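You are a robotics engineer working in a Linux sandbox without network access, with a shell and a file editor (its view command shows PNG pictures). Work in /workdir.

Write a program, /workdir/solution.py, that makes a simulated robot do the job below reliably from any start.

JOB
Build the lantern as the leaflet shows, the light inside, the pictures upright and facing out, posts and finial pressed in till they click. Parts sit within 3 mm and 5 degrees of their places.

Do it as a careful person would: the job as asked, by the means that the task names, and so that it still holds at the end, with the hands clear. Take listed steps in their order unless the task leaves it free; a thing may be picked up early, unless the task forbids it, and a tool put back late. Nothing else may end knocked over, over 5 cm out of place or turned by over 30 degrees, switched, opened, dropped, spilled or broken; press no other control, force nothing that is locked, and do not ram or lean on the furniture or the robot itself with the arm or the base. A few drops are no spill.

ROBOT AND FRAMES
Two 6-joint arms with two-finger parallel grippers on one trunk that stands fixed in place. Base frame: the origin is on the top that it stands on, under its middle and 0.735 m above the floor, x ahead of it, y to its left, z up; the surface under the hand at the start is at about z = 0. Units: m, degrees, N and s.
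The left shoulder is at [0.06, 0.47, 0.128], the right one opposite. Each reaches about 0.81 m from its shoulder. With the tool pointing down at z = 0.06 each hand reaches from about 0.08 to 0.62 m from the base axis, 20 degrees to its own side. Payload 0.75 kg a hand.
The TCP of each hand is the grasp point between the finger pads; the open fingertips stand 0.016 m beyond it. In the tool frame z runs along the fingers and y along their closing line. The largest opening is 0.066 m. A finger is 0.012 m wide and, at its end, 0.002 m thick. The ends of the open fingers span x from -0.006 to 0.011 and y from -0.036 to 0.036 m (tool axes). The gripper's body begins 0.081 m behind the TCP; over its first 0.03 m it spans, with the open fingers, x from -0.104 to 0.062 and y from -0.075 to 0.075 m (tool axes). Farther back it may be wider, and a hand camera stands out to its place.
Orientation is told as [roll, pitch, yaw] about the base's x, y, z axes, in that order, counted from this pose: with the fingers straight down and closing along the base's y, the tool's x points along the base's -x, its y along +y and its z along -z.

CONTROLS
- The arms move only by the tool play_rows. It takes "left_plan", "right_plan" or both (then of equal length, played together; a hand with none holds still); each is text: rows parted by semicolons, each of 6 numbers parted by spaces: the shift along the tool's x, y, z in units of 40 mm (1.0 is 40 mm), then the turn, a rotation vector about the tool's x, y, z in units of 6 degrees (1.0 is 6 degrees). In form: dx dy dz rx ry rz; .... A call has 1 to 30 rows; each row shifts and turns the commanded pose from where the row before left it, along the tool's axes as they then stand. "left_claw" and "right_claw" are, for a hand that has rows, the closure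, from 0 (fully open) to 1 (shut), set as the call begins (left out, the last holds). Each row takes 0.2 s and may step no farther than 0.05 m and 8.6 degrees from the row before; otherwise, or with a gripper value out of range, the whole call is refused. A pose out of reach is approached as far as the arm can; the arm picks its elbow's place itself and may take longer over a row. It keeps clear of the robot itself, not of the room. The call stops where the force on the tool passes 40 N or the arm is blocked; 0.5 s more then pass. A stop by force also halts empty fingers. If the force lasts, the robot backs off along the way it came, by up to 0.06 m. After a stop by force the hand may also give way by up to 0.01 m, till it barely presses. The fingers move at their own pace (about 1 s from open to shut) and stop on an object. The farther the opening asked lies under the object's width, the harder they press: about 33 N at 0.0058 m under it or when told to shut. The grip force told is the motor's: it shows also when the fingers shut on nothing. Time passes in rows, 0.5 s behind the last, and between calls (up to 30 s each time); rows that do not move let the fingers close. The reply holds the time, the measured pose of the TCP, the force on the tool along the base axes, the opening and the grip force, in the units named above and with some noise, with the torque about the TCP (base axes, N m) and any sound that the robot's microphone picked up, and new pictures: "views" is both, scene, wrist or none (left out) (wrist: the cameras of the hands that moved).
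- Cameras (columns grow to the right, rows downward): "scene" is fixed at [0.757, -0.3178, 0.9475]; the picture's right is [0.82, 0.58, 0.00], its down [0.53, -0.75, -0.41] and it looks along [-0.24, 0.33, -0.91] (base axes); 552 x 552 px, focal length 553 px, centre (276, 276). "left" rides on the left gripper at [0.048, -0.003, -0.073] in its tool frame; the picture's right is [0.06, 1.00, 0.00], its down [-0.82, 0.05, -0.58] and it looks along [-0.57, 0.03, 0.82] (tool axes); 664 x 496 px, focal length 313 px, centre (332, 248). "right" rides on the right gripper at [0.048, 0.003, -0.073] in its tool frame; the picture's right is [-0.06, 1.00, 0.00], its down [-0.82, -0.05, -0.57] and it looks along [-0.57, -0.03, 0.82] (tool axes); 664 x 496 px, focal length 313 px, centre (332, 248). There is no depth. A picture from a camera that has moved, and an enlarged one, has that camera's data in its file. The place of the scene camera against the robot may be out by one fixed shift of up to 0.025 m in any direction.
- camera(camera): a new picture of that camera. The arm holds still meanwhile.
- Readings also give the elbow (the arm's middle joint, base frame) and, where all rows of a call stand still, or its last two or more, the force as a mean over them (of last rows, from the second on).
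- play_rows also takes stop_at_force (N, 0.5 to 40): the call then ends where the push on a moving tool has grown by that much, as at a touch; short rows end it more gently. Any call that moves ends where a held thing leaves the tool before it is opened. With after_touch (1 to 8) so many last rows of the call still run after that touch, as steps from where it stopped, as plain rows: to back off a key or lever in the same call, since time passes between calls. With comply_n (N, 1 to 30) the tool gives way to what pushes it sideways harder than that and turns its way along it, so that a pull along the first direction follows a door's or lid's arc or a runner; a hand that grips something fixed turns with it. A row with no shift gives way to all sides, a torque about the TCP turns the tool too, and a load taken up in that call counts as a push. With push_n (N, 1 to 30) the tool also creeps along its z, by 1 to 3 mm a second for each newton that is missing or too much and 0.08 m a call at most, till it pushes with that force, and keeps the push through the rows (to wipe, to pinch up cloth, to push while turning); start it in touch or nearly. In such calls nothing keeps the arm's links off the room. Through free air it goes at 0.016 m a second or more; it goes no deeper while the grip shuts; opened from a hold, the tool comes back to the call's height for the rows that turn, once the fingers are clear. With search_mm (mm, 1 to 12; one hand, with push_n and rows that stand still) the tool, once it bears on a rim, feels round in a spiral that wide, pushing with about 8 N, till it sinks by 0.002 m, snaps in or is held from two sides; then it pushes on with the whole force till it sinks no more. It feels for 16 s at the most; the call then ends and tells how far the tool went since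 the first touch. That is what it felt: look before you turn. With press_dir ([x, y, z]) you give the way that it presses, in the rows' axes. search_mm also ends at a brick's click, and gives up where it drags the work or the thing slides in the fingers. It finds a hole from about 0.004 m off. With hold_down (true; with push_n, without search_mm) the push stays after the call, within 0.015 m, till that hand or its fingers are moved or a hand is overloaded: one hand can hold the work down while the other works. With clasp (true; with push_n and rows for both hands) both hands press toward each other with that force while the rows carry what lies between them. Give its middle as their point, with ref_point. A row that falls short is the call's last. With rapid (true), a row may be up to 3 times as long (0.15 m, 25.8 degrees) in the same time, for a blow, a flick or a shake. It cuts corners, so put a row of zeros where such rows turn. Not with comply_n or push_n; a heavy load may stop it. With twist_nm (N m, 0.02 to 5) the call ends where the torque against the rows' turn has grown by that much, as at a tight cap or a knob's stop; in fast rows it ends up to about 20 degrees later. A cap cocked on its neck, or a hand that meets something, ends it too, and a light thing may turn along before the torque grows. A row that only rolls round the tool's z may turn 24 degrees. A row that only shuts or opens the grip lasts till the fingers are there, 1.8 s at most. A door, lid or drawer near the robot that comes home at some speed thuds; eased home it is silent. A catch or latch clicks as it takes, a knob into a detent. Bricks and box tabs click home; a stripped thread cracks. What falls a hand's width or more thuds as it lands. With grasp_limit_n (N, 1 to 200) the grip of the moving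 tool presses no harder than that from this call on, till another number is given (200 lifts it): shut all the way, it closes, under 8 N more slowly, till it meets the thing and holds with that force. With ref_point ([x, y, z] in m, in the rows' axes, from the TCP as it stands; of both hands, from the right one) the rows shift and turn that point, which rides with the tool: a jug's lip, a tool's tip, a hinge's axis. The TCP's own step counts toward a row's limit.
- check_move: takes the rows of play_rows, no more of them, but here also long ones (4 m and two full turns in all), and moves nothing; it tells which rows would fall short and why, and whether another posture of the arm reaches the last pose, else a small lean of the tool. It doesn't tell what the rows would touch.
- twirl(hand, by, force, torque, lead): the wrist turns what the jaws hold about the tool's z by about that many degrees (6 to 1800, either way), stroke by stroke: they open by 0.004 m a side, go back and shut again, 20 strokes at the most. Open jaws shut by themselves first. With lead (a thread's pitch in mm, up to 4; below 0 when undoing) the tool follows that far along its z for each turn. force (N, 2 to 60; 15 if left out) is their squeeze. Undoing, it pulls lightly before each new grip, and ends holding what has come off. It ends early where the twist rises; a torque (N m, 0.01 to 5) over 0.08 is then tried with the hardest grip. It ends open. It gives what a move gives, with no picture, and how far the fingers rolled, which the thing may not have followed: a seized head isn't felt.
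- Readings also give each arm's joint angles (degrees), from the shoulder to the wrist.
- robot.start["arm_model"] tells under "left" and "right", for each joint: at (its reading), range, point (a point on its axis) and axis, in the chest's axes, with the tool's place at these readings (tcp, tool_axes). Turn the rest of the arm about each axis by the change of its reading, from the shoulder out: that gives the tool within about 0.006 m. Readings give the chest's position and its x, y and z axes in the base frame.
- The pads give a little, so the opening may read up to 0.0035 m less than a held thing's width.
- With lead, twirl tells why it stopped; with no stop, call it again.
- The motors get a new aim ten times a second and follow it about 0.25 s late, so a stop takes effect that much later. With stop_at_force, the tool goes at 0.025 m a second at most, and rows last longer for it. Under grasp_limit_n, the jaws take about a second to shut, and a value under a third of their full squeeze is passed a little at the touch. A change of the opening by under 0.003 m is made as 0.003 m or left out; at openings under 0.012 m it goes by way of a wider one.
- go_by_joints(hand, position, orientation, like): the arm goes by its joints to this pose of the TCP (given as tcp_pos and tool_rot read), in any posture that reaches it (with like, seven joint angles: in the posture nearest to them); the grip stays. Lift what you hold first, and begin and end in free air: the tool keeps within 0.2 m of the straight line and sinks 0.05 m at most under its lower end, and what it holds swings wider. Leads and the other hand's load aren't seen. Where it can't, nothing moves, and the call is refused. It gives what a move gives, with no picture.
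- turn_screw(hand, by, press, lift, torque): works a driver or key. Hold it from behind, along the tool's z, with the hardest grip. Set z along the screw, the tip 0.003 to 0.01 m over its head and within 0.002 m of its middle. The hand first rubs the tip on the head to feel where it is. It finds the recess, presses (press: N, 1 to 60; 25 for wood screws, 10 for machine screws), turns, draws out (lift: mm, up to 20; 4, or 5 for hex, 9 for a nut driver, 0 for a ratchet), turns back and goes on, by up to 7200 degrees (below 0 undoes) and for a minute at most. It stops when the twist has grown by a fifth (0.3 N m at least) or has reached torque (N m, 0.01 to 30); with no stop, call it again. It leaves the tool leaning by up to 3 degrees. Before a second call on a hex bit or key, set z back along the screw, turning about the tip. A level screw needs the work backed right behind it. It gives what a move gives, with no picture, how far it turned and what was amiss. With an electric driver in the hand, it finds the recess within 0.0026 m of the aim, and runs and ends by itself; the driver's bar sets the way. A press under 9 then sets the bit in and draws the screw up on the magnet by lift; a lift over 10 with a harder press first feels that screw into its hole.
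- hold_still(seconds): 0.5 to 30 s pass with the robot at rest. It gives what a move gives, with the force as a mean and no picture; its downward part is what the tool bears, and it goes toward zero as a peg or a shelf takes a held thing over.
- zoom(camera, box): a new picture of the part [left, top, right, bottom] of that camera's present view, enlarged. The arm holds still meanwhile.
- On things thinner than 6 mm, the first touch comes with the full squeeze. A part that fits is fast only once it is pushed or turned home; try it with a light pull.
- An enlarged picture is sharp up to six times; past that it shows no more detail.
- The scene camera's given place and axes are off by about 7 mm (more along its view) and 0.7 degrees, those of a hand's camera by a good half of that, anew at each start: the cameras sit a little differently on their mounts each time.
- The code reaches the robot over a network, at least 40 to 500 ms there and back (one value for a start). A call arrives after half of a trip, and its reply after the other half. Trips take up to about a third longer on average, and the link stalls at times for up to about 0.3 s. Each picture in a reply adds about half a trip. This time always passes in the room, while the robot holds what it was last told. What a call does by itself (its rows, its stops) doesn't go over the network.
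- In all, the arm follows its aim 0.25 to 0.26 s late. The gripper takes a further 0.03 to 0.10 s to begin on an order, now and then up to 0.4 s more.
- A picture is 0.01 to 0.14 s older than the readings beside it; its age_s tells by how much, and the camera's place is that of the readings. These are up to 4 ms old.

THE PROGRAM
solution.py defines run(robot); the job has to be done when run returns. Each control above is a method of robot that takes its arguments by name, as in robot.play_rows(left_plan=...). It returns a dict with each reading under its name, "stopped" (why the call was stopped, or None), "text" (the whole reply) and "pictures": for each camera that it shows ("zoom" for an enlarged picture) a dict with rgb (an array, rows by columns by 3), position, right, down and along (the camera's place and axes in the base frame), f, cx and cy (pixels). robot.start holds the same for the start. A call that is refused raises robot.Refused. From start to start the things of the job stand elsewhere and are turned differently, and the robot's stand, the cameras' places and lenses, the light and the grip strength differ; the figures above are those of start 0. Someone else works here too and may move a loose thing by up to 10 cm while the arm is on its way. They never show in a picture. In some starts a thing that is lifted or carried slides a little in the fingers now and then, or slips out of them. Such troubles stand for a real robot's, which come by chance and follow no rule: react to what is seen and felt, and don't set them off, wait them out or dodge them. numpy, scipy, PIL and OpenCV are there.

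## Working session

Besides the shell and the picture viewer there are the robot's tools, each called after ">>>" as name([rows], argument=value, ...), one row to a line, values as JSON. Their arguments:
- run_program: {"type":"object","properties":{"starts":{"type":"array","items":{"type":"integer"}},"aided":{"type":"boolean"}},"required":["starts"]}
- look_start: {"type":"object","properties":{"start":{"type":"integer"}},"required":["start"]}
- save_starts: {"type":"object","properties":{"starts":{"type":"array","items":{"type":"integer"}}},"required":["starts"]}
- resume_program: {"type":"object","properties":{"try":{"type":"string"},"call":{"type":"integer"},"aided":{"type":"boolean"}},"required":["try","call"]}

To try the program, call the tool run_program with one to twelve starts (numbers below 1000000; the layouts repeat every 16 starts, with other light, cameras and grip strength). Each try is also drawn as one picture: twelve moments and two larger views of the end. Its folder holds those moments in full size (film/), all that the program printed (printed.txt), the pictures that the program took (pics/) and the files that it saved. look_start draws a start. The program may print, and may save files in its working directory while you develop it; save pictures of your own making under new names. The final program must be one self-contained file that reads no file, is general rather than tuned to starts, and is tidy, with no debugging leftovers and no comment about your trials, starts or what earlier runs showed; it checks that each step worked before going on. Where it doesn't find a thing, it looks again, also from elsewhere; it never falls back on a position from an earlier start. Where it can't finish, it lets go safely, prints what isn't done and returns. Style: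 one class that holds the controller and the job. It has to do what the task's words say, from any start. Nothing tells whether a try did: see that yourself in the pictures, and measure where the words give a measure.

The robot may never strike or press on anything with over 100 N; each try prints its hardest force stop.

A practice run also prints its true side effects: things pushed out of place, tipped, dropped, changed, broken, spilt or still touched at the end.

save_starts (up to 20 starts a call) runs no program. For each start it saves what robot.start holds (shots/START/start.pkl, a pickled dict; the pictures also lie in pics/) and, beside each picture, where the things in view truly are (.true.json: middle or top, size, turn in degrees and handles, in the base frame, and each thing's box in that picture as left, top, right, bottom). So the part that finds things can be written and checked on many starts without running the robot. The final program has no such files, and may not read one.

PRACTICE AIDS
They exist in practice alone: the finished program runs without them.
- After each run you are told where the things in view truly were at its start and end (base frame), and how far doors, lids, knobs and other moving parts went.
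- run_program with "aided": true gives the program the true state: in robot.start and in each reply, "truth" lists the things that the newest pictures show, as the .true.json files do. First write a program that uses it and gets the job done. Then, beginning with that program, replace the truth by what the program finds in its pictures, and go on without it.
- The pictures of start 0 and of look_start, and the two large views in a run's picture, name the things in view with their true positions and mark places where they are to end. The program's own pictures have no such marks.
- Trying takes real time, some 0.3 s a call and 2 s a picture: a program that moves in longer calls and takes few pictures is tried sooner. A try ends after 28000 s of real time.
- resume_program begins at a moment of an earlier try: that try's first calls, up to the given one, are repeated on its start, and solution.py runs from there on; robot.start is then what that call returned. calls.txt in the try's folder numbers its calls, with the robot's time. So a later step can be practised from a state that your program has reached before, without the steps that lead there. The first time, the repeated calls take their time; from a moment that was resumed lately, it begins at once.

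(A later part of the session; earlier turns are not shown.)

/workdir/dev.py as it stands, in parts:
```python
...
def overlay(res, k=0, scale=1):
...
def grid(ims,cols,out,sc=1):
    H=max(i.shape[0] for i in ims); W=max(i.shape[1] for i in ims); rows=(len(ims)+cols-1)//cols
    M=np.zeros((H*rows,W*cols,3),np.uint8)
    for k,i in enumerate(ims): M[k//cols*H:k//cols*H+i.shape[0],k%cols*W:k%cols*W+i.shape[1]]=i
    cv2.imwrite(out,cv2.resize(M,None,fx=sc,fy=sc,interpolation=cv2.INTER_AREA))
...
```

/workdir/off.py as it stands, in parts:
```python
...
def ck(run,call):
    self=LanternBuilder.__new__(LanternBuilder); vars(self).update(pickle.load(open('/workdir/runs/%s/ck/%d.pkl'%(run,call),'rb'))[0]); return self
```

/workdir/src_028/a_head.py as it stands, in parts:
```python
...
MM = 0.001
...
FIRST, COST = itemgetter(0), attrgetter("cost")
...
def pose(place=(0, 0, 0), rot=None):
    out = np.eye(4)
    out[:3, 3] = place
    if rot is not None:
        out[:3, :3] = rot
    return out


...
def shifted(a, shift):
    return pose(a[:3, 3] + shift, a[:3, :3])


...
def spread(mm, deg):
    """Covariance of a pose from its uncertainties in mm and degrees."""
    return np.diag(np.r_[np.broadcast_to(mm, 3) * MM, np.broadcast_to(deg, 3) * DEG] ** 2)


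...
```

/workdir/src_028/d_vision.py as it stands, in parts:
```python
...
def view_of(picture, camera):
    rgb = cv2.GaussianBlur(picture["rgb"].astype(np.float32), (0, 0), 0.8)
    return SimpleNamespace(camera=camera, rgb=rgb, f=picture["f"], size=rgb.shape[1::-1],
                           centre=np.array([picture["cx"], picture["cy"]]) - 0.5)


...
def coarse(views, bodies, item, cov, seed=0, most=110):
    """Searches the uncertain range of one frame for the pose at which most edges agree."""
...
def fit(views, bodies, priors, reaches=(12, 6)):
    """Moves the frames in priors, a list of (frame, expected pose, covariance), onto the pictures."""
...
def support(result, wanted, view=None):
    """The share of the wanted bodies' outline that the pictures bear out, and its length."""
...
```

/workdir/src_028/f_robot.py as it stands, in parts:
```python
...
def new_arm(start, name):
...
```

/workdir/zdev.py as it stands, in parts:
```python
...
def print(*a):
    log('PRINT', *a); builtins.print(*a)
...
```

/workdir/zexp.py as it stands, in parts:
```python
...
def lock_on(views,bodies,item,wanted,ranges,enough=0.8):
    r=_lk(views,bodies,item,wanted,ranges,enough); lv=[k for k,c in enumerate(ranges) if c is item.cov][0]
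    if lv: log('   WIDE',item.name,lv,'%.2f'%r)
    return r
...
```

```bash
cd /workdir && cat src/j_job.py; cat zdev.py zexp.py; cat off.py ev.sh show.sh
```

```text
    # ------------------------------------------------------------ the job

    def recover(self):
        """After a setback, gets the hands clear of everything."""
        self.shunned += [self.heading] if self.heading else []
        for arm in self.arms:
            if arm.held and arm.held.clicked:
                self.let_go(arm, self.base)
            elif arm.held and self.feel_hold(arm) and world(arm.held)[2, 3] < 0.18:
                self.lift(arm)
        for arm in self.arms:
            if not arm.held:
                self.park(arm)

    def persist(self, step, *arguments):
        """Carries out a step, looking round before each try; tells whether it worked."""
        self.heading, self.shunned, self.daring = None, [], 0.0
        for attempt in range(TRIES):
            try:
                if attempt:
                    with contextlib.suppress(RuntimeError):
                        self.recover()
                self.review()
                step(*arguments)
                return True
            except RuntimeError as setback:
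                print(f"Setback: {setback}.")
        return False

    def survey(self):
        """Draws the arms back, and finds the kit, the hands and the loose parts."""
        for arm in self.arms:
            self.jump(arm, joints_for(arm.shoulder, shifted(arm.read, Z * 0.015)))
            self.drive(arm, arm.q + np.outer(eased(12), joints_for(arm.shoulder, self.parking(arm)) - arm.q))
            self.rest(arm)
            self.calibrate_camera(arm)
        if not any(self.find_kit() for _ in range(3)):
            raise RuntimeError("the kit is not to be seen")
        for panel in self.panels:
            self.face_panel(panel)
        views = self.scene_views()
        for part in (self.roof, self.puck, self.finial):
            self.spot(part, views)
        with contextlib.suppress(RuntimeError):
            self.find_hands()

    def steps(self):
        """The leaflet's steps: parts that are alike, and their seats on the base."""
        return [([self.puck], [pose(-Z * 10 * MM)]),
                (self.posts, [pose(np.r_[corner, 0] * MM) for corner in CORNERS]),
                (self.panels, [pose(rot=about_z(k * np.pi / 2)) @ pose(X * PITCH * MM) for k in range(4)]),
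                ([self.roof], [pose(Z * POST_BODY * MM)]),
                ([self.finial], [pose(Z * (POST_BODY + ROOF_TOP + 0.7) * MM)])]

    def next_pair(self, parts, seats):
        """The number of the seat that is hardest to fill, and the part that suits it best."""
        if len(parts) == 1:
            return 0, parts[0]
        costs = np.array([[getattr(self.plan(part, seat), "cost", 99) for part in parts] for seat in seats])
        hardest = costs.min(axis=1).argmax()
        return hardest, parts[costs[hardest].argmin()]

    @contextlib.contextmanager
    def imagined(self, steps):
        """For a while, has the model as it will be after these steps."""
        kept = [(part, part.parent, part.at) for part in self.parts]
        for parts, seats in steps:
            for part, seat in zip(parts, seats):
                part.parent, part.at = self.base, seat
        yield
        for part, parent, at in kept:
            part.parent, part.at = parent, at

    def keep_in_reach(self):
        """Moves the finial to a better place now, if the lantern would be in the way of taking it at the end."""
        *earlier, ((part,), (seat,)) = self.steps()
        if self.holder(part):
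            self.set_aside(self.holder(part))
        if part.lost:
            return
        stages = self.stages(part)
        with self.imagined(earlier):
            later = getattr(self.plan(part, seat), "cost", np.inf)
            stages = [] if later < 2 * PLAIN else self.rated(part, stages, self.endings(part, seat))
        ways = self.by_stage(part, self.beginnings(part), stages) if stages else []
        if ways and ways[0].cost + 2 < later:
            arm = ways[0].arm
            self.take(arm, part, inverse(world(part)) @ ways[0].at @ ways[0].grip)
            self.set_aside(arm, stages)

    def assemble(self):
        self.survey()
        for parts, seats in self.steps():
            if parts[0].name in ("post", "roof"):
                self.persist(self.keep_in_reach)
            while seats:
                number, part = self.next_pair([part for part in parts if not part.seated], seats)
                if not self.persist(self.install, part, seats.pop(number)) and not part.seated:
                    raise RuntimeError(f"the {part.name} could not be put in")

    def stand_clear(self):
        """Puts down whatever is still held, and draws both arms back."""
        for arm in self.arms:
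            for _ in range(3):
                with contextlib.suppress(RuntimeError):
                    self.recover()
                    if arm.held:
                        self.set_aside(arm)
                    self.park(arm)
                    break

    def build(self):
        """Does the job, and says how it ended."""
        try:
            self.assemble()
        except RuntimeError as failure:
            print(f"Giving up: {failure}.")
        if self.things:
            self.stand_clear()
        undone = [f"a {part.name} is not in place" for part in self.parts if not (part.seated and self.in_place(part))]
        undone += [f"a {part.name} has not clicked" for part in self.parts
                   if part.seated and part.name in CLICKING and not part.clicked]
        print("Not done: " + ", ".join(undone) + "." if undone else "The lantern is built.")


def run(robot):
    LanternBuilder(robot).build()


# ================= development hooks (not part of the final program) =================
import os, pickle, time, builtins, traceback
exec(open('/workdir/dev.py').read())
_LOG = open('log.txt', 'w'); _N = [0]; _T0 = time.time(); _SELF = [None]; _CALLS = [0]
def log(*a):
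    _LOG.write('[%d t%.0f] ' % (_CALLS[0], _SELF[0].state.get('time_s', 0) if _SELF[0] else 0) + ' '.join(str(x) for x in a) + '\n'); _LOG.flush()
def print(*a):
    log('PRINT', *a); builtins.print(*a)
def p6(d): return '(%.1f %.1f %.1f | %.1f %.1f %.1f)' % (*(d[:3] / MM), *(d[3:] / DEG))
def ppose(T): return '[%.1f %.1f %.1f | z %.2f %.2f %.2f y %.2f %.2f %.2f]' % (*(T[:3, 3] / MM), *T[:3, 2], *T[:3, 1])
def short(x):
    if isinstance(x, SimpleNamespace): return getattr(x, 'name', 'ns')
    if isinstance(x, np.ndarray) and x.shape == (4, 4): return ppose(x)
    if isinstance(x, (list, tuple)): return '[' + ','.join(short(v) for v in x[:4]) + ']'
    if isinstance(x, float): return '%.4g' % x
    if isinstance(x, np.ndarray): return str((x * 1000).round(1)) if x.size < 7 else 'arr'
    return str(x)
B = LanternBuilder
def wrap(name, after=None):
    f = getattr(B, name, None)
    if f is None: return
    def g(self, *a, **k):
        _SELF[0] = self
        if after is None: log('>', name, *[short(x) for x in a], *['%s=%s' % (n, short(v)) for n, v in k.items()])
        pre = {id(x): x.at.copy() for x in [m.tool for m in self.arms] + [self.scene] + self.things}
        r = f(self, *a, **k)
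        if after: after(self, r, pre, *a, **k)
        elif r is not None: log('<', name, short(r))
        return r
    setattr(B, name, g)
def save_ov(r, tag):
    os.makedirs('ov', exist_ok=True); _N[0] += 1
    for k in range(len(r.scans)):
        cv2.imwrite('ov/%03d_%d_%s_%s.jpg' % (_N[0], k, r.scans[k].view.camera.name, tag), overlay(r, k), [cv2.IMWRITE_JPEG_QUALITY, 85])
    return _N[0]
def a_measure(self, r, pre, views, *a, **k):
    n = save_ov(r, 'm')
    log('measure #%d' % n, ' '.join('%s:%.2f/%d' % (v.camera.name, *support(r, self.things, v)) for v in views), 'lantern %.2f/%d' % support(r, self.family(self.base)))
    for f in r.free:
        d = step_between(pre.get(id(f), f.at), f.at)
        if np.abs(d).max() > 1e-5 and (f is not self.scene or np.abs(d).max() > 1e-3):
            log('    ', f.name, 'moved', p6(d), 'sd', p6(np.sqrt(np.diag(f.cov))), *(['sup %.2f/%d' % support(r, [f]), ppose(world(f))] if f.mesh else []))
def a_call(self, r, pre, control, **k):
    _CALLS[0] += 1
    extra = {n: v for n, v in r.items() if n not in self.robot.start and n not in ('pictures', 'taken') and 'mean force' not in n and 'joints allow' not in n and 'of its own' not in n and 'stops so far' not in n}
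    if r.get('stopped') or extra or 'reach' in r['text']: log('CALL', control, r.get('stopped'), extra, [l for l in r['text'].split('\n') if 'reach' in l])
def a_drive(self, r, pre, arm, path, *a, **k):
    log('  drive', arm.name, len(path), 'rows; miss deg', ((arm.q - path[-1]) / DEG).round(2), 'mm', ((chain(arm.shoulder, arm.q)[0] - chain(arm.shoulder, path[-1])[0])[:3, 3] / MM).round(1), 'q', (arm.q / DEG).round(0), 'F', arm.force)
def a_settle(self, r, pre, arm, tool, point=PINCH, *a, **k):
    log('  settled', arm.name, p6(step_between(tool @ pose(point), arm.tool.at @ pose(point))))
def a_recognise(self, r, pre, part, place, views):
    q = fit(views, [b for b in self.bodies() if not rides_on(b, part)] + self.family(part), [(part, part.at, spread(.01, .01))], (6,))
    log('recognise #%d' % save_ov(q, part.name), part.name, len(views), place.round(3), '%.2f' % r, ppose(world(part)))
def a_claw(self, r, pre, arm, gap, **k): log('  claw', arm.name, '%.1f -> %.1f' % (gap / MM, arm.gap / MM), self.state[arm.name + '_finger_force'])
for _n, _a in dict(measure=a_measure, call=a_call, drive=a_drive, recognise=a_recognise, claw=a_claw).items(): wrap(_n, _a)
exec(open('/workdir/zexp.py').read())
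def checkpoint(self, tag):
    os.makedirs('ck', exist_ok=True)
    pickle.dump(({**{k: v for k, v in vars(self).items() if k != 'robot'}, 'state': {k: v for k, v in self.state.items() if k != 'pictures'}}, _N[0]), open('ck/%d.pkl' % _CALLS[0], 'wb')); log('CHECKPOINT', tag, _CALLS[0])
def run(robot):
    self = B.__new__(B) if RESUME else B(robot); _SELF[0] = self
    try:
        if RESUME:
            self.robot = robot; self.state = dict(robot.start); log('resumed', list(robot.start))
            state, _N[0] = pickle.load(open('/workdir/runs/%s/ck/%d.pkl' % RESUME, 'rb')); vars(self).update(state); self.state.update(robot.start); _CALLS[0] = RESUME[1]; self.sense()
        main(self)
    except Exception:
        log(traceback.format_exc()); print(traceback.format_exc().strip().split('\n')[-1])
    pickle.dump([(a.shoulder, a.sights, a.rests) for a in self.arms], open('arms.pkl', 'wb'))
    print('real %.0f s, cpu %.0f s' % (time.time() - _T0, time.process_time()))
RESUME=None
for _n in 'travel watch spot study glide land press take reach_for let_go hand_over lay_down carry enter press_home recover set_aside keep_in_reach'.split(): wrap(_n)
import sys
_inst=B.install
def _install(self,part,seat):
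    checkpoint(self,part.name); log('=========== INSTALL',part.name,short(seat)); return _inst(self,part,seat)
B.install=_install
_off=B.off_seat
def _off_seat(self,part,seat):
    r=_off(self,part,seat); who=sys._getframe(1).f_code.co_name
    if who=='gauge': who=sys._getframe(2).f_code.co_name
    log('   '+dict(enter='MISS',set_in='IN',slide_in='IN',inspect='SEATED').get(who,who),p6(r)); return r
B.off_seat=_off_seat
_gl=glance
def glance(views,bodies,item,wanted):
    r=_gl(views,bodies,item,wanted)
    if sys._getframe(1).f_code.co_name=='in_place' or r[1]<HIDDEN: log('glance',item.name,'%.2f/%d'%r)
    return r
_lk=lock_on
def lock_on(views,bodies,item,wanted,ranges,enough=0.8):
    r=_lk(views,bodies,item,wanted,ranges,enough); lv=[k for k,c in enumerate(ranges) if c is item.cov][0]
    if lv: log('   WIDE',item.name,lv,'%.2f'%r)
    return r
def a_face(self,r,pre,panel): log('FACE',ppose(panel.at))
wrap('face_panel',a_face)
def a_plan(self,r,pre,part,seat):
    if sys._getframe(2).f_code.co_name in('fetch','keep_in_reach'): log('  plan',part.name,r and '%s %.1f %s'%(r.arm.name,r.cost,'' if r.then is None else 'relay'))
wrap('plan',a_plan)
def main(self): self.build()
import glob,pickle,json,time,sys
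open('/tmp/all.py','w').write(''.join(open(f).read() for f in sorted(glob.glob('/workdir/src/*.py')))); exec(compile(open('/tmp/all.py').read(),'/tmp/all.py','exec'))
exec(open('/workdir/dev.py').read())
def log(*a): pass
def p6(d): return '(%.1f %.1f %.1f | %.1f %.1f %.1f)' % (*(d[:3] / MM), *(d[3:] / DEG))
def ppose(T): return '[%.1f %.1f %.1f | z %.2f %.2f %.2f y %.2f %.2f %.2f]' % (*(T[:3, 3] / MM), *T[:3, 2], *T[:3, 1])
def fake(n):
    S=pickle.load(open('/workdir/shots/%d/start.pkl'%n,'rb')); self=LanternBuilder(SimpleNamespace(start=S))
    T={}
    for f in glob.glob('/workdir/shots/%d/pics/*.true.json'%n):
        for t in json.load(open(f))['things']: T[t['name']]=t
    T.setdefault('lantern base',dict(centre=[.47,-.02,0])); self.board.at=pose((*T['lantern base']['centre'][:2],BOARD_TOP)); self.things=self.kit+[self.leaflet]
    if 'leaflet' in T: self.leaflet.at=inverse(self.board.at)@pose((*T['leaflet']['centre'][:2],0),about_z((T['leaflet']['yaw']-90)*DEG))@pose(X*.0955,about_y(-27.5*DEG))
    t=T['lantern roof']; self.roof.at=pose(t['centre'],about_z(t['yaw']*DEG))@pose(-Z*.019)
    t=T['light puck']; self.puck.at=pose(t['centre'],about_y(t['tilt']*DEG))@pose(-Z*.017)
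    t=T.get('finial',dict(centre=[.5,.1,.02],yaw=0,tilt=90)); self.finial.at=pose(t['centre'],about_z((t['yaw']+90)*DEG)@about_y(t['tilt']*DEG))@pose(-Z*.009)
    self.things+=[self.roof,self.puck,self.finial]
    for p in (self.roof,self.puck,self.finial): p.at=inverse(self.board.at)@p.at
    for a in self.arms: put(self,a,self.parking(a))
    return self
def put(self,a,T):
    self.state[a.name+'_tcp_pos']=T[:3,3]; self.state[a.name+'_tool_rot']=Rotation.from_matrix(T[:3,:3]@DOWN).as_euler('xyz',degrees=True); self.sense()
def ck(run,call):
    self=LanternBuilder.__new__(LanternBuilder); vars(self).update(pickle.load(open('/workdir/runs/%s/ck/%d.pkl'%(run,call),'rb'))[0]); return self
#!/bin/bash
# ev.sh RUN : key events
grep -E "INSTALL|MISS|IN \(|SEATED|heard|Setback|CALL|PRINT" /workdir/runs/$1/log.txt | grep -v "None {'stops so far" | sed 's/ | z .*//; s/=========== //' | cut -c1-${2:-150}
show () 
{ 
    grep -v "drive\|^\[[0-9]* t[0-9]*\]      \(left\|right\|scene\|base\) moved" runs/$1/log.txt | awk -v a=$2 -v b=$3 '{n=substr($1,2)+0} n>=a && n<=b' | cut -c1-${4:-185}
}
```

```bash
cd /workdir && cat dev.py; cat > t14.py <<'E'
exec(open('off.py').read())
import os
for d in sorted(glob.glob('runs/02[5678]_start*')):
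    run=d.split('/')[1]
    cks=sorted(int(f[:-4]) for f in os.listdir(d+'/ck')) if os.path.isdir(d+'/ck') else []
    if not cks: continue
    try: s=ck(run,cks[0])
    except Exception as e: print(run,'x',e); continue
    out=run
    for a in s.arms:
        out+='  %s %s'%(a.name[0],(a.camera.at[:3,3]/MM).round(1))
    print(out)
E
python3 t14.py; ls runs/028_start45/pics | head -20
```

```text
import numpy as np, cv2
def overlay(res, k=0, scale=1):
    f=res.scans[k]; im=np.clip(f.view.rgb,0,255).astype(np.uint8)[...,::-1].copy()
    im=cv2.resize(im,None,fx=scale,fy=scale,interpolation=cv2.INTER_CUBIC)
    pts=np.empty_like(f.point)
    for n in np.unique(f.body): pts[f.body==n]=apply(world(f.bodies[n]),f.point[f.body==n])
    sp=project(f.view,pts)
    for s,h,t in zip(sp,f.hit,f.tone):
        cv2.circle(im,tuple((((s+.5)*scale-.5)*16).astype(int).tolist()),18,(255,255,0) if h else ((0,0,255) if t[0]!=t[1] else (255,0,255)),-1,cv2.LINE_AA,4)
    return im
def grid(ims,cols,out,sc=1):
    H=max(i.shape[0] for i in ims); W=max(i.shape[1] for i in ims); rows=(len(ims)+cols-1)//cols
    M=np.zeros((H*rows,W*cols,3),np.uint8)
    for k,i in enumerate(ims): M[k//cols*H:k//cols*H+i.shape[0],k%cols*W:k%cols*W+i.shape[1]]=i
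    cv2.imwrite(out,cv2.resize(M,None,fx=sc,fy=sc,interpolation=cv2.INTER_AREA))
def campose(p): 
    R=np.c_[p['right'],p['down'],p['along']]; u,_,vt=np.linalg.svd(R); return pose(p['position'],u@vt)
np.set_printoptions(precision=2,suppress=True,linewidth=170)
025_start17  l [ 42.7  -5.8 -65.9]  r [ 46.6   4.4 -70.7]
025_start18  l [ 47.8  -3.4 -70.7]  r [ 47.    2.8 -73.8]
025_start20  l [ 51.1  -2.9 -77.6]  r [ 47.7   5.4 -71. ]
025_start23  l [ 52.7  -3.7 -72.6]  r [ 46.7   0.1 -75.3]
025_start24  l [ 48.3  -3.2 -68.9]  r [ 45.9   2.5 -68.2]
025_start25  l [ 44.   -1.5 -73.2]  r [ 43.2   0.1 -72.2]
025_start26  l [ 45.8  -6.5 -69.3]  r [ 48.5   3.5 -70.1]
025_start27  l [ 43.5  -4.6 -74. ]  r [ 53.3   4.4 -81. ]
025_start28  l [ 46.7  -2.3 -74.5]  r [ 51.3   3.5 -80.6]
025_start29  l [ 52.7  -4.2 -74.2]  r [ 50.6   5.3 -73.4]
025_start30  l [ 46.7  -6.4 -76.7]  r [ 44.4  -0.  -65.9]
025_start31  l [ 45.2  -1.8 -70.2]  r [ 51.9   2.9 -80.2]
026_start17  l [ 42.7  -5.8 -65.8]  r [ 46.6   4.4 -70.7]
026_start27  l [ 43.5  -4.6 -74. ]  r [ 53.3   4.4 -81. ]
026_start29  l [ 52.7  -4.2 -74.2]  r [ 50.6   5.3 -73.4]
026_start30  l [ 46.7  -6.4 -76.7]  r [ 44.4  -0.  -65.9]
026_start31  l [ 45.2  -1.8 -70.2]  r [ 51.9   2.9 -80.1]
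026_start32  l [ 44.8  -1.1 -64.9]  r [ 42.4   5.8 -67.3]
026_start34  l [ 50.8  -0.8 -68. ]  r [ 48.2   0.  -74.4]
026_start35  l [ 48.2  -2.2 -74.9]  r [ 50.4   2.9 -78.1]
026_start36  l [ 49.6   0.1 -76.9]  r [ 45.6   7.  -75.7]
026_start37  l [ 49.2  -3.3 -70.6]  r [ 46.7   0.9 -71.7]
026_start38  l [ 54.8  -5.4 -78.9]  r [ 41.8   1.6 -64. ]
026_start39  l [ 48.8   1.3 -69.4]  r [ 48.4   3.5 -77. ]
027_start35  l [ 48.2  -2.2 -74.9]  r [ 50.4   2.9 -78.1]
028_start17  l [ 42.6  -5.8 -65.9]  r [ 46.6   4.4 -70.7]
028_start32  l [ 44.8  -1.1 -64.9]  r [ 42.4   5.8 -67.3]
028_start35  l [ 48.2  -2.2 -74.9]  r [ 50.4   2.9 -78.1]
028_start36  l [ 49.6   0.1 -76.9]  r [ 45.6   7.  -75.7]
028_start39  l [ 48.8   1.3 -69.4]  r [ 48.4   3.5 -76.9]
028_start40  l [ 47.5  -2.7 -62.8]  r [ 48.6   1.9 -72.1]
028_start41  l [ 44.5  -1.2 -71.3]  r [ 48.8   1.5 -76. ]
028_start42  l [ 49.8  -0.3 -80.4]  r [ 45.9  -1.4 -71.6]
028_start43  l [ 50.7  -4.6 -75.1]  r [ 50.6   5.6 -71.2]
028_start44  l [ 50.6   0.4 -76.9]  r [ 49.1  -1.5 -77.9]
028_start45  l [ 50.6  -6.3 -75.9]  r [ 42.7   3.  -68.9]
028_start46  l [ 40.6  -0.3 -68.3]  r [ 51.1   8.4 -76.4]
000_left.json
000_left.png
000_right.json
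000_right.png
000_scene.json
000_scene.png
005_left.json
005_left.png
010_right.json
010_right.png
011_zoom.json
011_zoom.png
012_zoom.json
012_zoom.png
013_zoom.json
013_zoom.png
014_zoom.json
014_zoom.png
015_zoom.json
015_zoom.png
```

```bash
cd /workdir && . ./show.sh; show 028_start45 20 130 170 | head -120
```

```text
[20 t24] measure #4 left:0.88/253 lantern 0.93/78
[20 t24] > travel right [458.9 -247.9 211.0 | z -0.00 0.64 -0.77 y -1.00 0.00 0.00]
[22 t28] measure #5 right:0.90/233 lantern 0.97/72
[23 t28] glance base 0.99/163
[24 t28] glance puck 0.82/62
[25 t28] glance roof 0.89/146
[26 t28] glance finial 0.91/27
[26 t28] > study puck
[26 t28] > watch right [585.  -77.9  46. ]
[26 t28] > travel right [420.1 -80.9 145.9 | z 0.74 0.00 -0.67 y 0.00 1.00 0.00]
[30 t39] measure #6 right:0.89/245 lantern 0.94/64
[32 t39] recognise #7 puck 2 [ 0.58 -0.08  0.05] 0.90 [581.6 -74.7 11.4 | z 0.04 -0.01 1.00 y 0.00 1.00 0.01]
[32 t39] > study roof
[32 t39] > watch right [ 373.4 -217.9   22. ]
[32 t39] > travel right [394.3 -319.3 89.3 | z -0.29 0.78 -0.55 y -0.00 0.57 0.82]
[36 t53] measure #8 right:0.90/426 lantern 0.70/30
[38 t53] recognise #9 roof 2 [ 0.37 -0.22  0.02] 0.93 [373.4 -217.9 11.3 | z -0.00 -0.00 1.00 y -0.17 0.98 -0.00]
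[38 t53] > study finial
[38 t53] > watch left [526.8 111.8  21.3]
[38 t53] > travel left [533.1 266.2 122.4 | z -0.00 -0.74 -0.67 y 1.00 -0.00 0.00]
[41 t59] measure #10 left:0.89/220 lantern 0.95/16
[43 t59] recognise #11 finial 2 [0.53 0.11 0.02] 0.94 [517.3 109.9 20.5 | z 0.98 0.21 0.01 y -0.21 0.96 -0.16]
[43 t59] CHECKPOINT puck 43
[43 t59] =========== INSTALL puck [-0.0 -0.0 -10.0 | z 0.00 0.00 1.00 y 0.00 1.00 0.00]
[43 t59]   plan puck right 1.9 
[43 t59] > take right puck [-9.4 -2.5 26.8 | z 0.55 0.15 -0.82 y 0.26 -0.97 0.00]
[43 t59] > reach_for right puck [-9.4 -2.5 26.8 | z 0.55 0.15 -0.82 y 0.26 -0.97 0.00]
[43 t59] > travel right [552.4 -83.5 72.1 | z 0.52 0.15 -0.84 y 0.26 -0.97 -0.02] right_claw=0.09091
[47 t82] measure #12 right:0.92/255 scene:0.95/174 lantern 0.97/88
[47 t82]      puck moved (0.1 -0.1 -1.9 | -0.4 -1.3 0.0) sd (0.3 0.5 0.4 | 1.4 1.0 0.1) sup 0.88/103 [581.7 -74.7 9.5 | z 0.02 -0.00 1.00 y 0.00 1.00 0.00]
[47 t82] > glide right [565.4 -79.4 48.2 | z 0.54 0.15 -0.83 y 0.26 -0.97 -0.01]
[50 t84] measure #13 right:0.96/237 scene:0.93/163 lantern 0.99/73
[50 t84]      puck moved (0.1 -0.0 0.0 | 0.2 -0.3 -0.0) sd (0.3 0.3 0.3 | 0.8 0.8 0.0) sup 0.87/117 [581.8 -74.8 9.6 | z 0.01 -0.00 1.00 y 0.00 1.00 0.00]
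[50 t84] > glide right [572.7 -77.4 36.5 | z 0.54 0.15 -0.83 y 0.26 -0.97 -0.01]
[53 t89]   claw right 0.0 -> 42.2 32.8
[53 t89] > glide right [572.5 -76.3 71.4 | z 0.55 0.15 -0.82 y 0.26 -0.97 -0.01] step=0.008
[56 t91] measure #14 right:0.99/197 scene:0.90/147 lantern 0.99/68
[56 t91]      puck moved (0.2 -2.1 -0.5 | -3.0 -1.6 -2.1) sd (0.2 0.2 0.4 | 0.5 1.0 0.4) sup 0.89/131 [580.2 -71.0 39.8 | z 0.03 0.07 1.00 y -0.00 1.00 -0.07]
[56 t91]   plan puck right 3.5 relay
[56 t91] > lay_down right [419.2 -325.0 13.0 | z 0.00 0.00 1.00 y -0.87 0.50 0.00]
[56 t91] > travel right [420.2 -335.9 73.7 | z 0.11 0.59 -0.80 y 0.96 -0.26 -0.06]
[61 t117] measure #15 right:0.95/267 scene:0.93/317 lantern 0.00/0
[61 t117]      puck moved (-0.1 -0.2 -0.1 | 0.0 0.1 0.0) sd (0.2 0.2 0.4 | 0.5 0.9 0.4) sup 0.99/126 [422.2 -326.8 47.2 | z -0.01 0.01 1.00 y -0.86 0.51 -0.01]
[61 t117] > glide right [420.4 -335.9 48.7 | z 0.11 0.59 -0.80 y 0.96 -0.26 -0.06] 0.012 free=True
[64 t119] measure #16 right:0.94/238 scene:0.93/315 lantern 0.00/0
[64 t119]      puck moved (0.0 -0.1 0.1 | 0.3 0.3 0.2) sd (0.2 0.2 0.3 | 0.5 0.8 0.4) sup 0.96/123 [418.8 -324.3 22.9 | z 0.01 -0.01 1.00 y -0.86 0.50 0.01]
[64 t119] > glide right [420.3 -335.8 38.8 | z 0.11 0.59 -0.80 y 0.96 -0.26 -0.06] 0.004 free=False
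[65 t122] > let_go right board
[67 t124]   claw right 56.0 -> 56.1 0.2
[67 t124] > glide right [415.1 -358.8 70.4 | z 0.10 0.59 -0.80 y 0.97 -0.25 -0.06]
[69 t126] glance base 0.98/168
[70 t126] glance puck 0.98/47
[71 t126] glance roof 0.91/183
[72 t126] glance finial 0.90/29
[72 t126]   plan puck right 1.0 
[72 t126] > take right puck [5.5 0.0 30.2 | z -0.17 -0.00 -0.98 y 0.00 1.00 0.00]
[72 t126] > reach_for right puck [5.5 0.0 30.2 | z -0.17 -0.00 -0.98 y 0.00 1.00 0.00]
[72 t126] > travel right [425.0 -313.6 82.0 | z -0.10 -0.15 -0.98 y -0.87 0.50 0.01] right_claw=0.09091
[76 t140] measure #17 right:0.92/435 scene:0.99/155 lantern 0.72/30
[76 t140]      puck moved (-1.5 0.8 -2.2 | -0.9 -0.8 0.0) sd (0.6 0.6 0.5 | 1.7 1.7 0.0) sup 0.94/71 [416.6 -323.6 10.3 | z -0.00 0.02 1.00 y -0.87 0.50 -0.01]
[76 t140] > glide right [420.6 -316.2 54.2 | z -0.08 -0.17 -0.98 y -0.87 0.50 -0.01]
[79 t143] measure #18 right:0.93/400 scene:0.96/152 lantern 0.92/17
[79 t143]      puck moved (-0.0 0.0 -0.3 | -0.1 0.1 -0.0) sd (0.3 0.3 0.3 | 0.8 0.8 0.0) sup 0.92/89 [416.6 -323.6 9.9 | z -0.00 0.02 1.00 y -0.87 0.50 -0.01]
[79 t143] > glide right [419.3 -318.3 40.1 | z -0.08 -0.17 -0.98 y -0.87 0.50 -0.01]
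[82 t148]   claw right 0.0 -> 42.5 33.4
[82 t148] > glide right [420.5 -317.5 74.4 | z -0.08 -0.16 -0.98 y -0.86 0.50 -0.01] step=0.008
[85 t151] measure #19 right:0.92/349 scene:0.96/138 lantern 0.75/12
[85 t151]      puck moved (-0.4 -2.0 -0.3 | -3.8 -0.1 -0.6) sd (0.4 0.3 0.3 | 0.7 0.9 0.1) sup 0.90/88 [418.3 -323.9 45.1 | z 0.05 -0.02 1.00 y -0.86 0.50 0.05]
[85 t151]   plan puck right 3.5 relay
[85 t151] > lay_down right [419.2 -325.0 13.0 | z 0.00 0.00 1.00 y -0.13 0.99 0.00]
[85 t151] > travel right [425.0 -320.2 77.1 | z -0.16 -0.09 -0.98 y -0.13 0.99 -0.07]
[88 t163] measure #20 right:0.89/231 scene:0.91/208 lantern 0.00/0
[88 t163]      puck moved (-0.5 -0.4 0.5 | 0.1 -0.9 0.1) sd (0.4 0.2 0.3 | 0.7 1.0 0.1) sup 0.90/86 [420.6 -321.6 48.0 | z -0.02 -0.01 1.00 y -0.13 0.99 0.00]
[88 t163] > glide right [425.1 -319.8 52.6 | z -0.17 -0.09 -0.98 y -0.13 0.99 -0.07] 0.012 free=True
[91 t165] measure #21 right:0.90/218 scene:0.96/206 lantern 0.00/0
[91 t165]      puck moved (-0.2 -0.2 0.2 | 0.4 -0.7 0.1) sd (0.3 0.2 0.3 | 0.7 0.8 0.1) sup 0.90/86 [418.8 -324.7 23.3 | z -0.02 0.01 1.00 y -0.13 0.99 -0.01]
[91 t165] > glide right [425.2 -319.8 42.7 | z -0.18 -0.09 -0.98 y -0.13 0.99 -0.06] 0.004 free=False
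[92 t168] > let_go right board
[94 t170]   claw right 56.0 -> 55.4 0.1
[94 t170] > glide right [432.0 -317.4 81.5 | z -0.19 -0.09 -0.98 y -0.13 0.99 -0.06]
[96 t172] glance base 0.98/167
[97 t172] glance puck 0.00/0
[98 t172] glance roof 0.92/152
[99 t172] glance finial 0.93/28
[99 t172]   plan puck right 1.0 
[99 t172] > take right puck [5.5 0.0 30.2 | z -0.17 -0.00 -0.98 y 0.00 1.00 0.00]
[99 t172] > reach_for right puck [5.5 0.0 30.2 | z -0.17 -0.00 -0.98 y 0.00 1.00 0.00]
[99 t172] > travel right [431.3 -324.2 82.1 | z -0.18 -0.02 -0.98 y -0.13 0.99 0.00] right_claw=0.09091
[102 t181] measure #22 right:0.90/297 scene:0.95/220 lantern 0.00/0
[102 t181]      puck moved (-0.8 -0.6 -1.9 | 0.3 -0.2 -0.0) sd (0.6 0.5 0.5 | 1.6 1.6 0.0) sup 1.00/70 [417.9 -326.3 10.6 | z -0.00 -0.01 1.00 y -0.13 0.99 0.01]
[102 t181] > glide right [425.8 -325.5 54.6 | z -0.17 -0.02 -0.99 y -0.13 0.99 0.01]
[105 t183] measure #23 right:0.94/286 scene:0.95/227 lantern 0.00/0
[105 t183]      puck moved (0.0 -0.1 -0.1 | -0.0 -0.1 -0.0) sd (0.3 0.3 0.3 | 0.8 0.8 0.0) sup 0.93/89 [417.9 -326.4 10.4 | z -0.00 -0.01 1.00 y -0.13 0.99 0.00]
[105 t183] > glide right [423.3 -325.8 40.7 | z -0.17 -0.02 -0.99 y -0.13 0.99 0.00]
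[106 t186] > glide right [423.3 -325.8 40.7 | z -0.17 -0.02 -0.99 y -0.13 0.99 0.00]
[107 t187] > glide right [423.3 -325.8 40.7 | z -0.17 -0.02 -0.99 y -0.13 0.99 0.00]
[110 t192]   claw right 0.0 -> 42.2 32.7
[110 t192] > glide right [423.0 -326.1 75.3 | z -0.17 -0.02 -0.99 y -0.13 0.99 0.01] step=0.008
[113 t194] measure #24 right:0.89/225 scene:0.95/211 lantern 0.00/0
[113 t194]      puck moved (-0.2 -1.8 0.4 | -3.5 -1.3 -0.6) sd (0.3 0.3 0.3 | 0.7 0.9 0.1) sup 0.79/86 [418.2 -327.9 45.3 | z -0.02 -0.07 1.00 y -0.13 0.99 0.07]
[113 t194]   plan puck right 1.6 
[113 t194] > carry right [-0.0 -0.0 -10.0 | z 0.00 -0.00 1.00 y 0.38 -0.92 0.00]
[113 t194] > watch left [470.5 -64.8  29. ] [[466.7 -70.4 83.0 | z 0.16 0.13 -0.98 y 0.38 -0.92 -0.06],[466.7 -70.4 59.0 | z 0.16 0.13 -0.98 y 0.38 -0.92 -0.06],[460.3 -7
[113 t194] > travel left [417.8 156.0 164.0 | z 0.19 -0.72 -0.67 y 0.97 0.26 0.00]
[116 t202] measure #25 left:0.88/227 lantern 0.90/31
[116 t202] > travel right [466.7 -70.4 83.0 | z 0.16 0.13 -0.98 y 0.38 -0.92 -0.06]
[121 t212]    WIDE puck 2 0.71
[121 t212] measure #26 left:0.91/421 right:0.82/287 scene:0.95/212 lantern 0.95/331
[121 t212]      puck moved (0.9 -1.9 -1.8 | 4.9 1.9 0.9) sd (0.1 0.2 0.2 | 0.4 0.4 0.1) sup 0.77/175 [477.1 -61.5 59.0 | z -0.01 -0.10 1.00 y 0.38 -0.92 -0.09]
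[121 t212]    carry (-8.0 -0.7 40.0 | -4.9 2.5 -0.1)
[121 t212] > enter right [[0.0 0.0 4.0 | z 0.00 -0.00 1.00 y 0.38 -0.92 0.00],[0.0 0.0 2.0 | z 0.00 -0.00 1.00 y 0.38 -0.92 0.00],[0.0 0.0 0.0 | z 0.00 -0.00 1.00 y 0.38 
[121 t212] > land right [466.3 -69.9 61.5 | z 0.16 0.04 -0.99 y 0.38 -0.93 0.03]
[125 t217] measure #27 left:0.87/391 right:0.88/304 scene:0.95/225 lantern 0.95/362
[125 t217]      puck moved (0.0 -0.1 0.2 | 0.5 -0.2 0.1) sd (0.1 0.2 0.2 | 0.4 0.4 0.1) sup 0.82/175 [470.2 -63.9 34.5 | z 0.01 -0.01 1.00 y 0.38 -0.92 -0.01]
[125 t217]    MISS (-0.7 -1.1 1.5 | -0.5 -0.1 0.2)
[125 t217] > land right [466.1 -69.8 61.7 | z 0.17 0.03 -0.99 y 0.38 -0.93 0.04]
[129 t222] measure #28 left:0.87/385 right:0.88/306 scene:0.94/224 lantern 0.93/363
[129 t222]      puck moved (0.0 -0.1 0.0 | 0.2 0.1 0.0) sd (0.1 0.2 0.2 | 0.4 0.4 0.1) sup 0.84/176 [469.7 -64.4 33.0 | z 0.00 0.00 1.00 y 0.38 -0.92 -0.00]
[129 t222]    MISS (0.0 -0.9 0.0 | -0.0 -0.1 0.1)
[129 t222] > land right [466.1 -69.8 61.8 | z 0.17 0.03 -0.99 y 0.38 -0.93 0.04] [[466.1 -69.8 59.8 | z 0.17 0.03 -0.99 y 0.38 -0.93 0.04],[466.1 -69.8 57.8 | z 0.17 0.03
```

```bash
cd /workdir && cat > t15.py <<'E'
exec(open('off.py').read())
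from PIL import Image
def pic(run,name):
    j=json.load(open('runs/%s/pics/%s.json'%(run,name))); j['rgb']=np.array(Image.open('runs/%s/pics/%s.png'%(run,name)).convert('RGB')); return j
if __name__=='__main__':
    run=sys.argv[1]
    import os
    s=ck(run,sorted(int(f[:-4]) for f in os.listdir('runs/%s/ck'%run))[0])
    print(json.load(open('runs/%s/pics/010_right.json'%run)))
    ims=[]
    for a,names in zip(s.arms,(['000_left','005_left'],['000_right','010_right'])):
        for f in a.fingers: f.at=pose(Y*f.side*.033)
        views=[view_of(pic(run,n),a.camera) for n in names]
        r=fit(views,a.fingers,[(a.camera,a.camera.at,spread(.001,.001))],(6,))
        print(a.name,support(r,a.fingers),(a.camera.at[:3,3]/MM).round(1))
        ims+=[overlay(r,k,1) for k in range(2)]
    grid(ims,2,'v/cal.png')
E
python3 t15.py 028_start45
```

```text
{'position': [0.3107, -0.4676, 0.331], 'right': [0.0597, 0.9982, -0.0051], 'down': [0.8152, -0.0459, 0.5773], 'along': [0.5761, -0.0386, -0.8164], 'f': 313.0, 'cx': 332.0, 'cy': 248.0, 'age_s': 0.022}
left (np.float64(1.0), np.float64(93.97624523542677)) [ 50.6  -6.3 -75.9]
right (np.float64(0.8891025115513022), np.float64(108.20804120871782)) [ 42.7   3.  -68.9]
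```

View /workdir/v/cal.png

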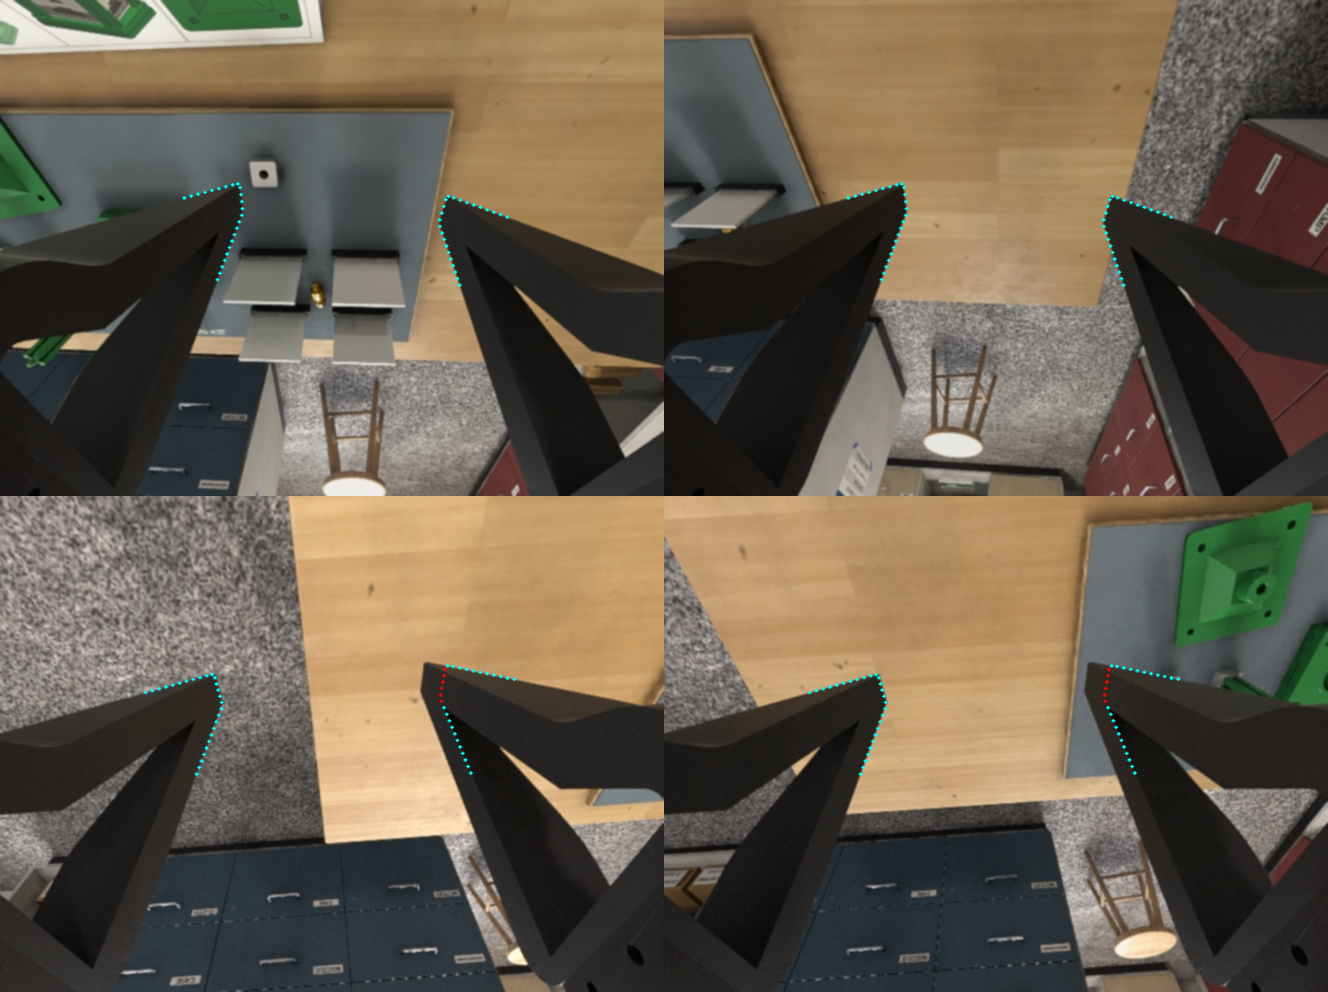

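```bash
cd /workdir && cat > t16.py <<'E'
exec(open('t15.py').read().split("if __name__")[0])
import os
seen=set()
S0=pickle.load(open('/workdir/shots/0/start.pkl','rb'))
for d in sorted(glob.glob('runs/02[5678]_start*'))[::-1]:
    run=d.split('/')[1]; n=run.split('start')[1]
    if n in seen or not os.path.exists(d+'/pics/010_right.png'): continue
    seen.add(n)
    s=ck(run,sorted(int(f[:-4]) for f in os.listdir('runs/%s/ck'%run))[0])
    out=run
    for a,names in zip(s.arms,(['000_left','005_left'],['000_right','010_right'])):
        for f in a.fingers: f.at=pose(Y*f.side*.033)
        cam=a.camera; old=cam.at
        views=[view_of(pic(run,n),cam) for n in names]
        r=fit(views,a.fingers,[(cam,cam.at,spread(.001,.001))],(6,))
        so=support(r,a.fingers)
        cam.at=nom=new_arm(S0,a.name).camera.at; cov=new_arm(S0,a.name).camera.cov
        t=time.time()
        sh=lock_on(views,a.fingers,cam,a.fingers,[cov,2*cov,4*cov,cov,2*cov],0.97)
        r=fit(views,a.fingers,[(cam,nom,cov)],(12,6,4))
        out+='  %s old %.2f new %.2f %.2f %s d %s %.1fs'%(a.name[0],so[0],sh,support(r,a.fingers)[0],(cam.at[:3,3]/MM).round(1),((cam.at-old)[:3,3]/MM).round(1),time.time()-t)
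    print(out)
E
python3 t16.py
```

```text
028_start46  l old 1.00 new 0.99 0.99 [ 40.7  -0.4 -68.2] d [ 0.1 -0.1  0.1] 0.1s  r old 1.00 new 0.99 1.00 [ 51.1   8.3 -76.5] d [ 0.  -0.1 -0. ] 0.1s
028_start45  l old 1.00 new 1.00 1.00 [ 50.7  -6.2 -75.9] d [0.  0.1 0. ] 0.1s  r old 0.89 new 1.00 1.00 [ 45.7   6.4 -78.4] d [ 2.9  3.4 -9.5] 0.0s
028_start44  l old 0.98 new 0.98 0.98 [ 50.7   0.7 -77. ] d [ 0.1  0.3 -0.1] 0.0s  r old 1.00 new 1.00 1.00 [ 49.1  -1.4 -78.1] d [ 0.   0.1 -0.2] 0.0s
028_start43  l old 0.97 new 0.97 0.97 [ 50.6  -4.5 -75. ] d [-0.1  0.1  0.1] 0.2s  r old 1.00 new 1.00 1.00 [ 50.5   5.4 -71.1] d [-0.1 -0.2  0.1] 0.0s
028_start42  l old 0.96 new 0.95 0.96 [ 49.8  -0.1 -80.4] d [0.  0.2 0. ] 0.2s  r old 0.99 new 0.98 0.99 [ 45.9  -1.3 -71.6] d [-0.1  0.  -0. ] 0.0s
028_start41  l old 0.96 new 0.97 0.97 [ 44.6  -1.1 -71.4] d [ 0.1  0.  -0.1] 0.1s  r old 0.99 new 0.99 0.99 [ 48.8   1.5 -76.2] d [ 0.1  0.  -0.2] 0.0s
028_start40  l old 1.00 new 1.00 1.00 [ 47.5  -2.6 -62.7] d [0.1 0.  0. ] 0.0s  r old 1.00 new 1.00 1.00 [ 48.7   1.6 -72.1] d [ 0.1 -0.3  0. ] 0.0s
028_start39  l old 1.00 new 1.00 1.00 [ 48.9   1.3 -69.3] d [0.1 0.1 0.1] 0.0s  r old 1.00 new 1.00 1.00 [ 48.5   3.4 -76.9] d [ 0.1 -0.1  0. ] 0.0s
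028_start36  l old 0.98 new 0.98 0.98 [ 49.7   0.1 -77. ] d [ 0.1  0.  -0.1] 0.1s  r old 0.98 new 0.99 0.99 [ 45.6   7.  -75.8] d [ 0.1 -0.  -0.2] 0.1s
028_start35  l old 0.99 new 0.99 0.99 [ 48.2  -2.1 -75. ] d [-0.1  0.1 -0. ] 0.0s  r old 0.99 new 0.99 0.99 [ 50.4   3.  -78.1] d [-0.1  0.1 -0. ] 0.0s
028_start32  l old 0.98 new 0.98 0.98 [ 44.8  -1.  -64.8] d [0.  0.1 0. ] 0.0s  r old 1.00 new 1.00 1.00 [ 42.4   5.7 -67.4] d [-0. -0. -0.] 0.0s
028_start17  l old 0.97 new 0.98 0.97 [ 42.7  -5.7 -65.8] d [0.1 0.1 0. ] 0.0s  r old 0.99 new 0.99 0.99 [ 46.6   4.4 -70.7] d [-0. -0. -0.] 0.0s
026_start38  l old 1.00 new 0.99 1.00 [ 54.9  -5.3 -78.9] d [0.1 0.1 0. ] 0.0s  r old 1.00 new 1.00 1.00 [ 41.8   1.4 -64.1] d [-0.  -0.1 -0. ] 0.1s
026_start37  l old 1.00 new 1.00 1.00 [ 49.2  -3.2 -70.8] d [ 0.   0.1 -0.2] 0.0s  r old 0.93 new 0.94 0.93 [ 46.7   0.9 -71.9] d [ 0.  -0.  -0.2] 0.2s
026_start34  l old 0.98 new 0.97 0.98 [ 50.7  -0.6 -67.8] d [-0.   0.2  0.2] 0.0s  r old 0.99 new 0.99 0.99 [ 48.2   0.1 -74.2] d [-0.1  0.1  0.1] 0.0s
026_start31  l old 0.96 new 0.96 0.96 [ 45.3  -1.7 -70.1] d [0.1 0.1 0. ] 0.1s  r old 0.92 new 0.93 0.93 [ 51.9   2.9 -80.1] d [ 0.1 -0.   0. ] 0.2s
026_start30  l old 0.99 new 0.99 0.99 [ 46.8  -6.3 -76.6] d [0.1 0.1 0.1] 0.1s  r old 0.99 new 0.98 0.99 [ 44.3  -0.1 -65.9] d [-0. -0. -0.] 0.0s
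026_start29  l old 0.95 new 0.95 0.95 [ 52.9  -4.2 -74.3] d [ 0.2  0.  -0.1] 0.3s  r old 1.00 new 1.00 1.00 [ 50.7   5.2 -73.6] d [ 0.1 -0.1 -0.2] 0.0s
026_start27  l old 0.98 new 0.98 0.98 [ 43.5  -4.6 -74. ] d [0.1 0.  0. ] 0.1s  r old 1.00 new 1.00 1.00 [ 53.2   4.3 -81. ] d [-0.  -0.1 -0. ] 0.1s
025_start28  l old 0.99 new 0.99 0.99 [ 46.8  -2.2 -74.6] d [ 0.1  0.1 -0.1] 0.1s  r old 1.00 new 1.00 1.00 [ 51.5   3.4 -80.7] d [ 0.2 -0.1 -0.1] 0.1s
025_start26  l old 0.99 new 0.99 0.98 [ 45.9  -6.5 -69.4] d [ 0.1  0.1 -0.2] 0.1s  r old 1.00 new 0.99 0.99 [ 48.5   3.4 -70.2] d [ 0.1 -0.  -0.2] 0.0s
025_start25  l old 0.99 new 1.00 0.99 [ 44.   -1.5 -73.2] d [0.  0.1 0. ] 0.1s  r old 1.00 new 1.00 1.00 [ 43.2   0.1 -72.3] d [-0.  0. -0.] 0.0s
025_start24  l old 1.00 new 1.00 1.00 [ 48.2  -3.1 -68.8] d [-0.1  0.1  0.1] 0.1s  r old 1.00 new 1.00 1.00 [ 45.8   2.4 -68.1] d [-0.1 -0.   0.1] 0.1s
025_start23  l old 0.98 new 0.98 0.98 [ 52.6  -3.8 -72.6] d [-0. -0. -0.] 0.1s  r old 1.00 new 1.00 1.00 [ 46.6   0.1 -75.4] d [-0.1 -0.  -0.1] 0.0s
025_start20  l old 1.00 new 1.00 1.00 [ 51.2  -2.6 -77.6] d [0.  0.2 0. ] 0.0s  r old 1.00 new 0.99 1.00 [ 47.7   5.3 -71.1] d [-0.  -0.1 -0. ] 0.1s
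025_start18  l old 0.99 new 0.97 0.99 [ 47.8  -3.3 -70.5] d [-0.1  0.1  0.1] 0.1s  r old 1.00 new 1.00 1.00 [ 46.9   2.8 -73.6] d [-0.1 -0.1  0.1] 0.1s
```

```bash
cd /workdir && cat > t17.py <<'E'
exec(open('t15.py').read().split("if __name__")[0])
import os
seen=set(); rng=np.random.default_rng(1)
S0=pickle.load(open('/workdir/shots/0/start.pkl','rb'))
bad=[0,0,0]; N=0
for d in sorted(glob.glob('runs/02[5678]_start*'))[::-1]:
    run=d.split('/')[1]; n=run.split('start')[1]
    if n in seen or not os.path.exists(d+'/pics/010_right.png'): continue
    seen.add(n)
    s=ck(run,sorted(int(f[:-4]) for f in os.listdir('runs/%s/ck'%run))[0])
    for a,names in zip(s.arms,(['000_left','005_left'],['000_right','010_right'])):
        for f in a.fingers: f.at=pose(Y*f.side*.033)
        cam=a.camera
        views=[view_of(pic(run,n),cam) for n in names]
        nom0=new_arm(S0,a.name).camera.at; cov=new_arm(S0,a.name).camera.cov
        def cal(nom,count):
            tries=[]
            for seed in range(count):
                cam.at=nom
                coarse(views,a.fingers,cam,cov*(1+seed%2),seed)
                r=fit(views,a.fingers,[(cam,nom,cov)],(12,6,4))
                tries.append((support(r,a.fingers)[0],cam.at))
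            return tries
        true=max(cal(nom0,8),key=FIRST)[1]
        for k in range(4):
            nom=shifted(nom0,true[:3,3]-nom0[:3,3]+np.linalg.cholesky(cov)[:3,:3]@rng.normal(size=3)*1.2)
            tr=cal(nom,10); N+=1
            ok=[np.linalg.norm((t[1]-true)[:3,3])<1.2*MM for t in tr]
            for j,c in enumerate((1,4,10)):
                b=max(range(c),key=lambda i:tr[i][0]); bad[j]+=not ok[b]
            if not ok[b] or sum(ok)<6: print(run,a.name,((nom-true)[:3,3]/MM).round(1),ok[b],sum(ok),['%.2f'%t[0] for t in tr],((tr[b][1]-true)[:3,3]/MM).round(1))
print(N,bad)
E
time python3 t17.py
```

```text
028_start45 left [-13.8  -6.4   8.6] True 5 ['0.68', '1.00', '0.69', '1.00', '0.70', '1.00', '0.70', '1.00', '0.68', '1.00'] [-0.2 -0.6 -0. ]
208 [4, 0, 0]
real	1m59.430s
user	3m50.805s
sys	0m0.190s
```

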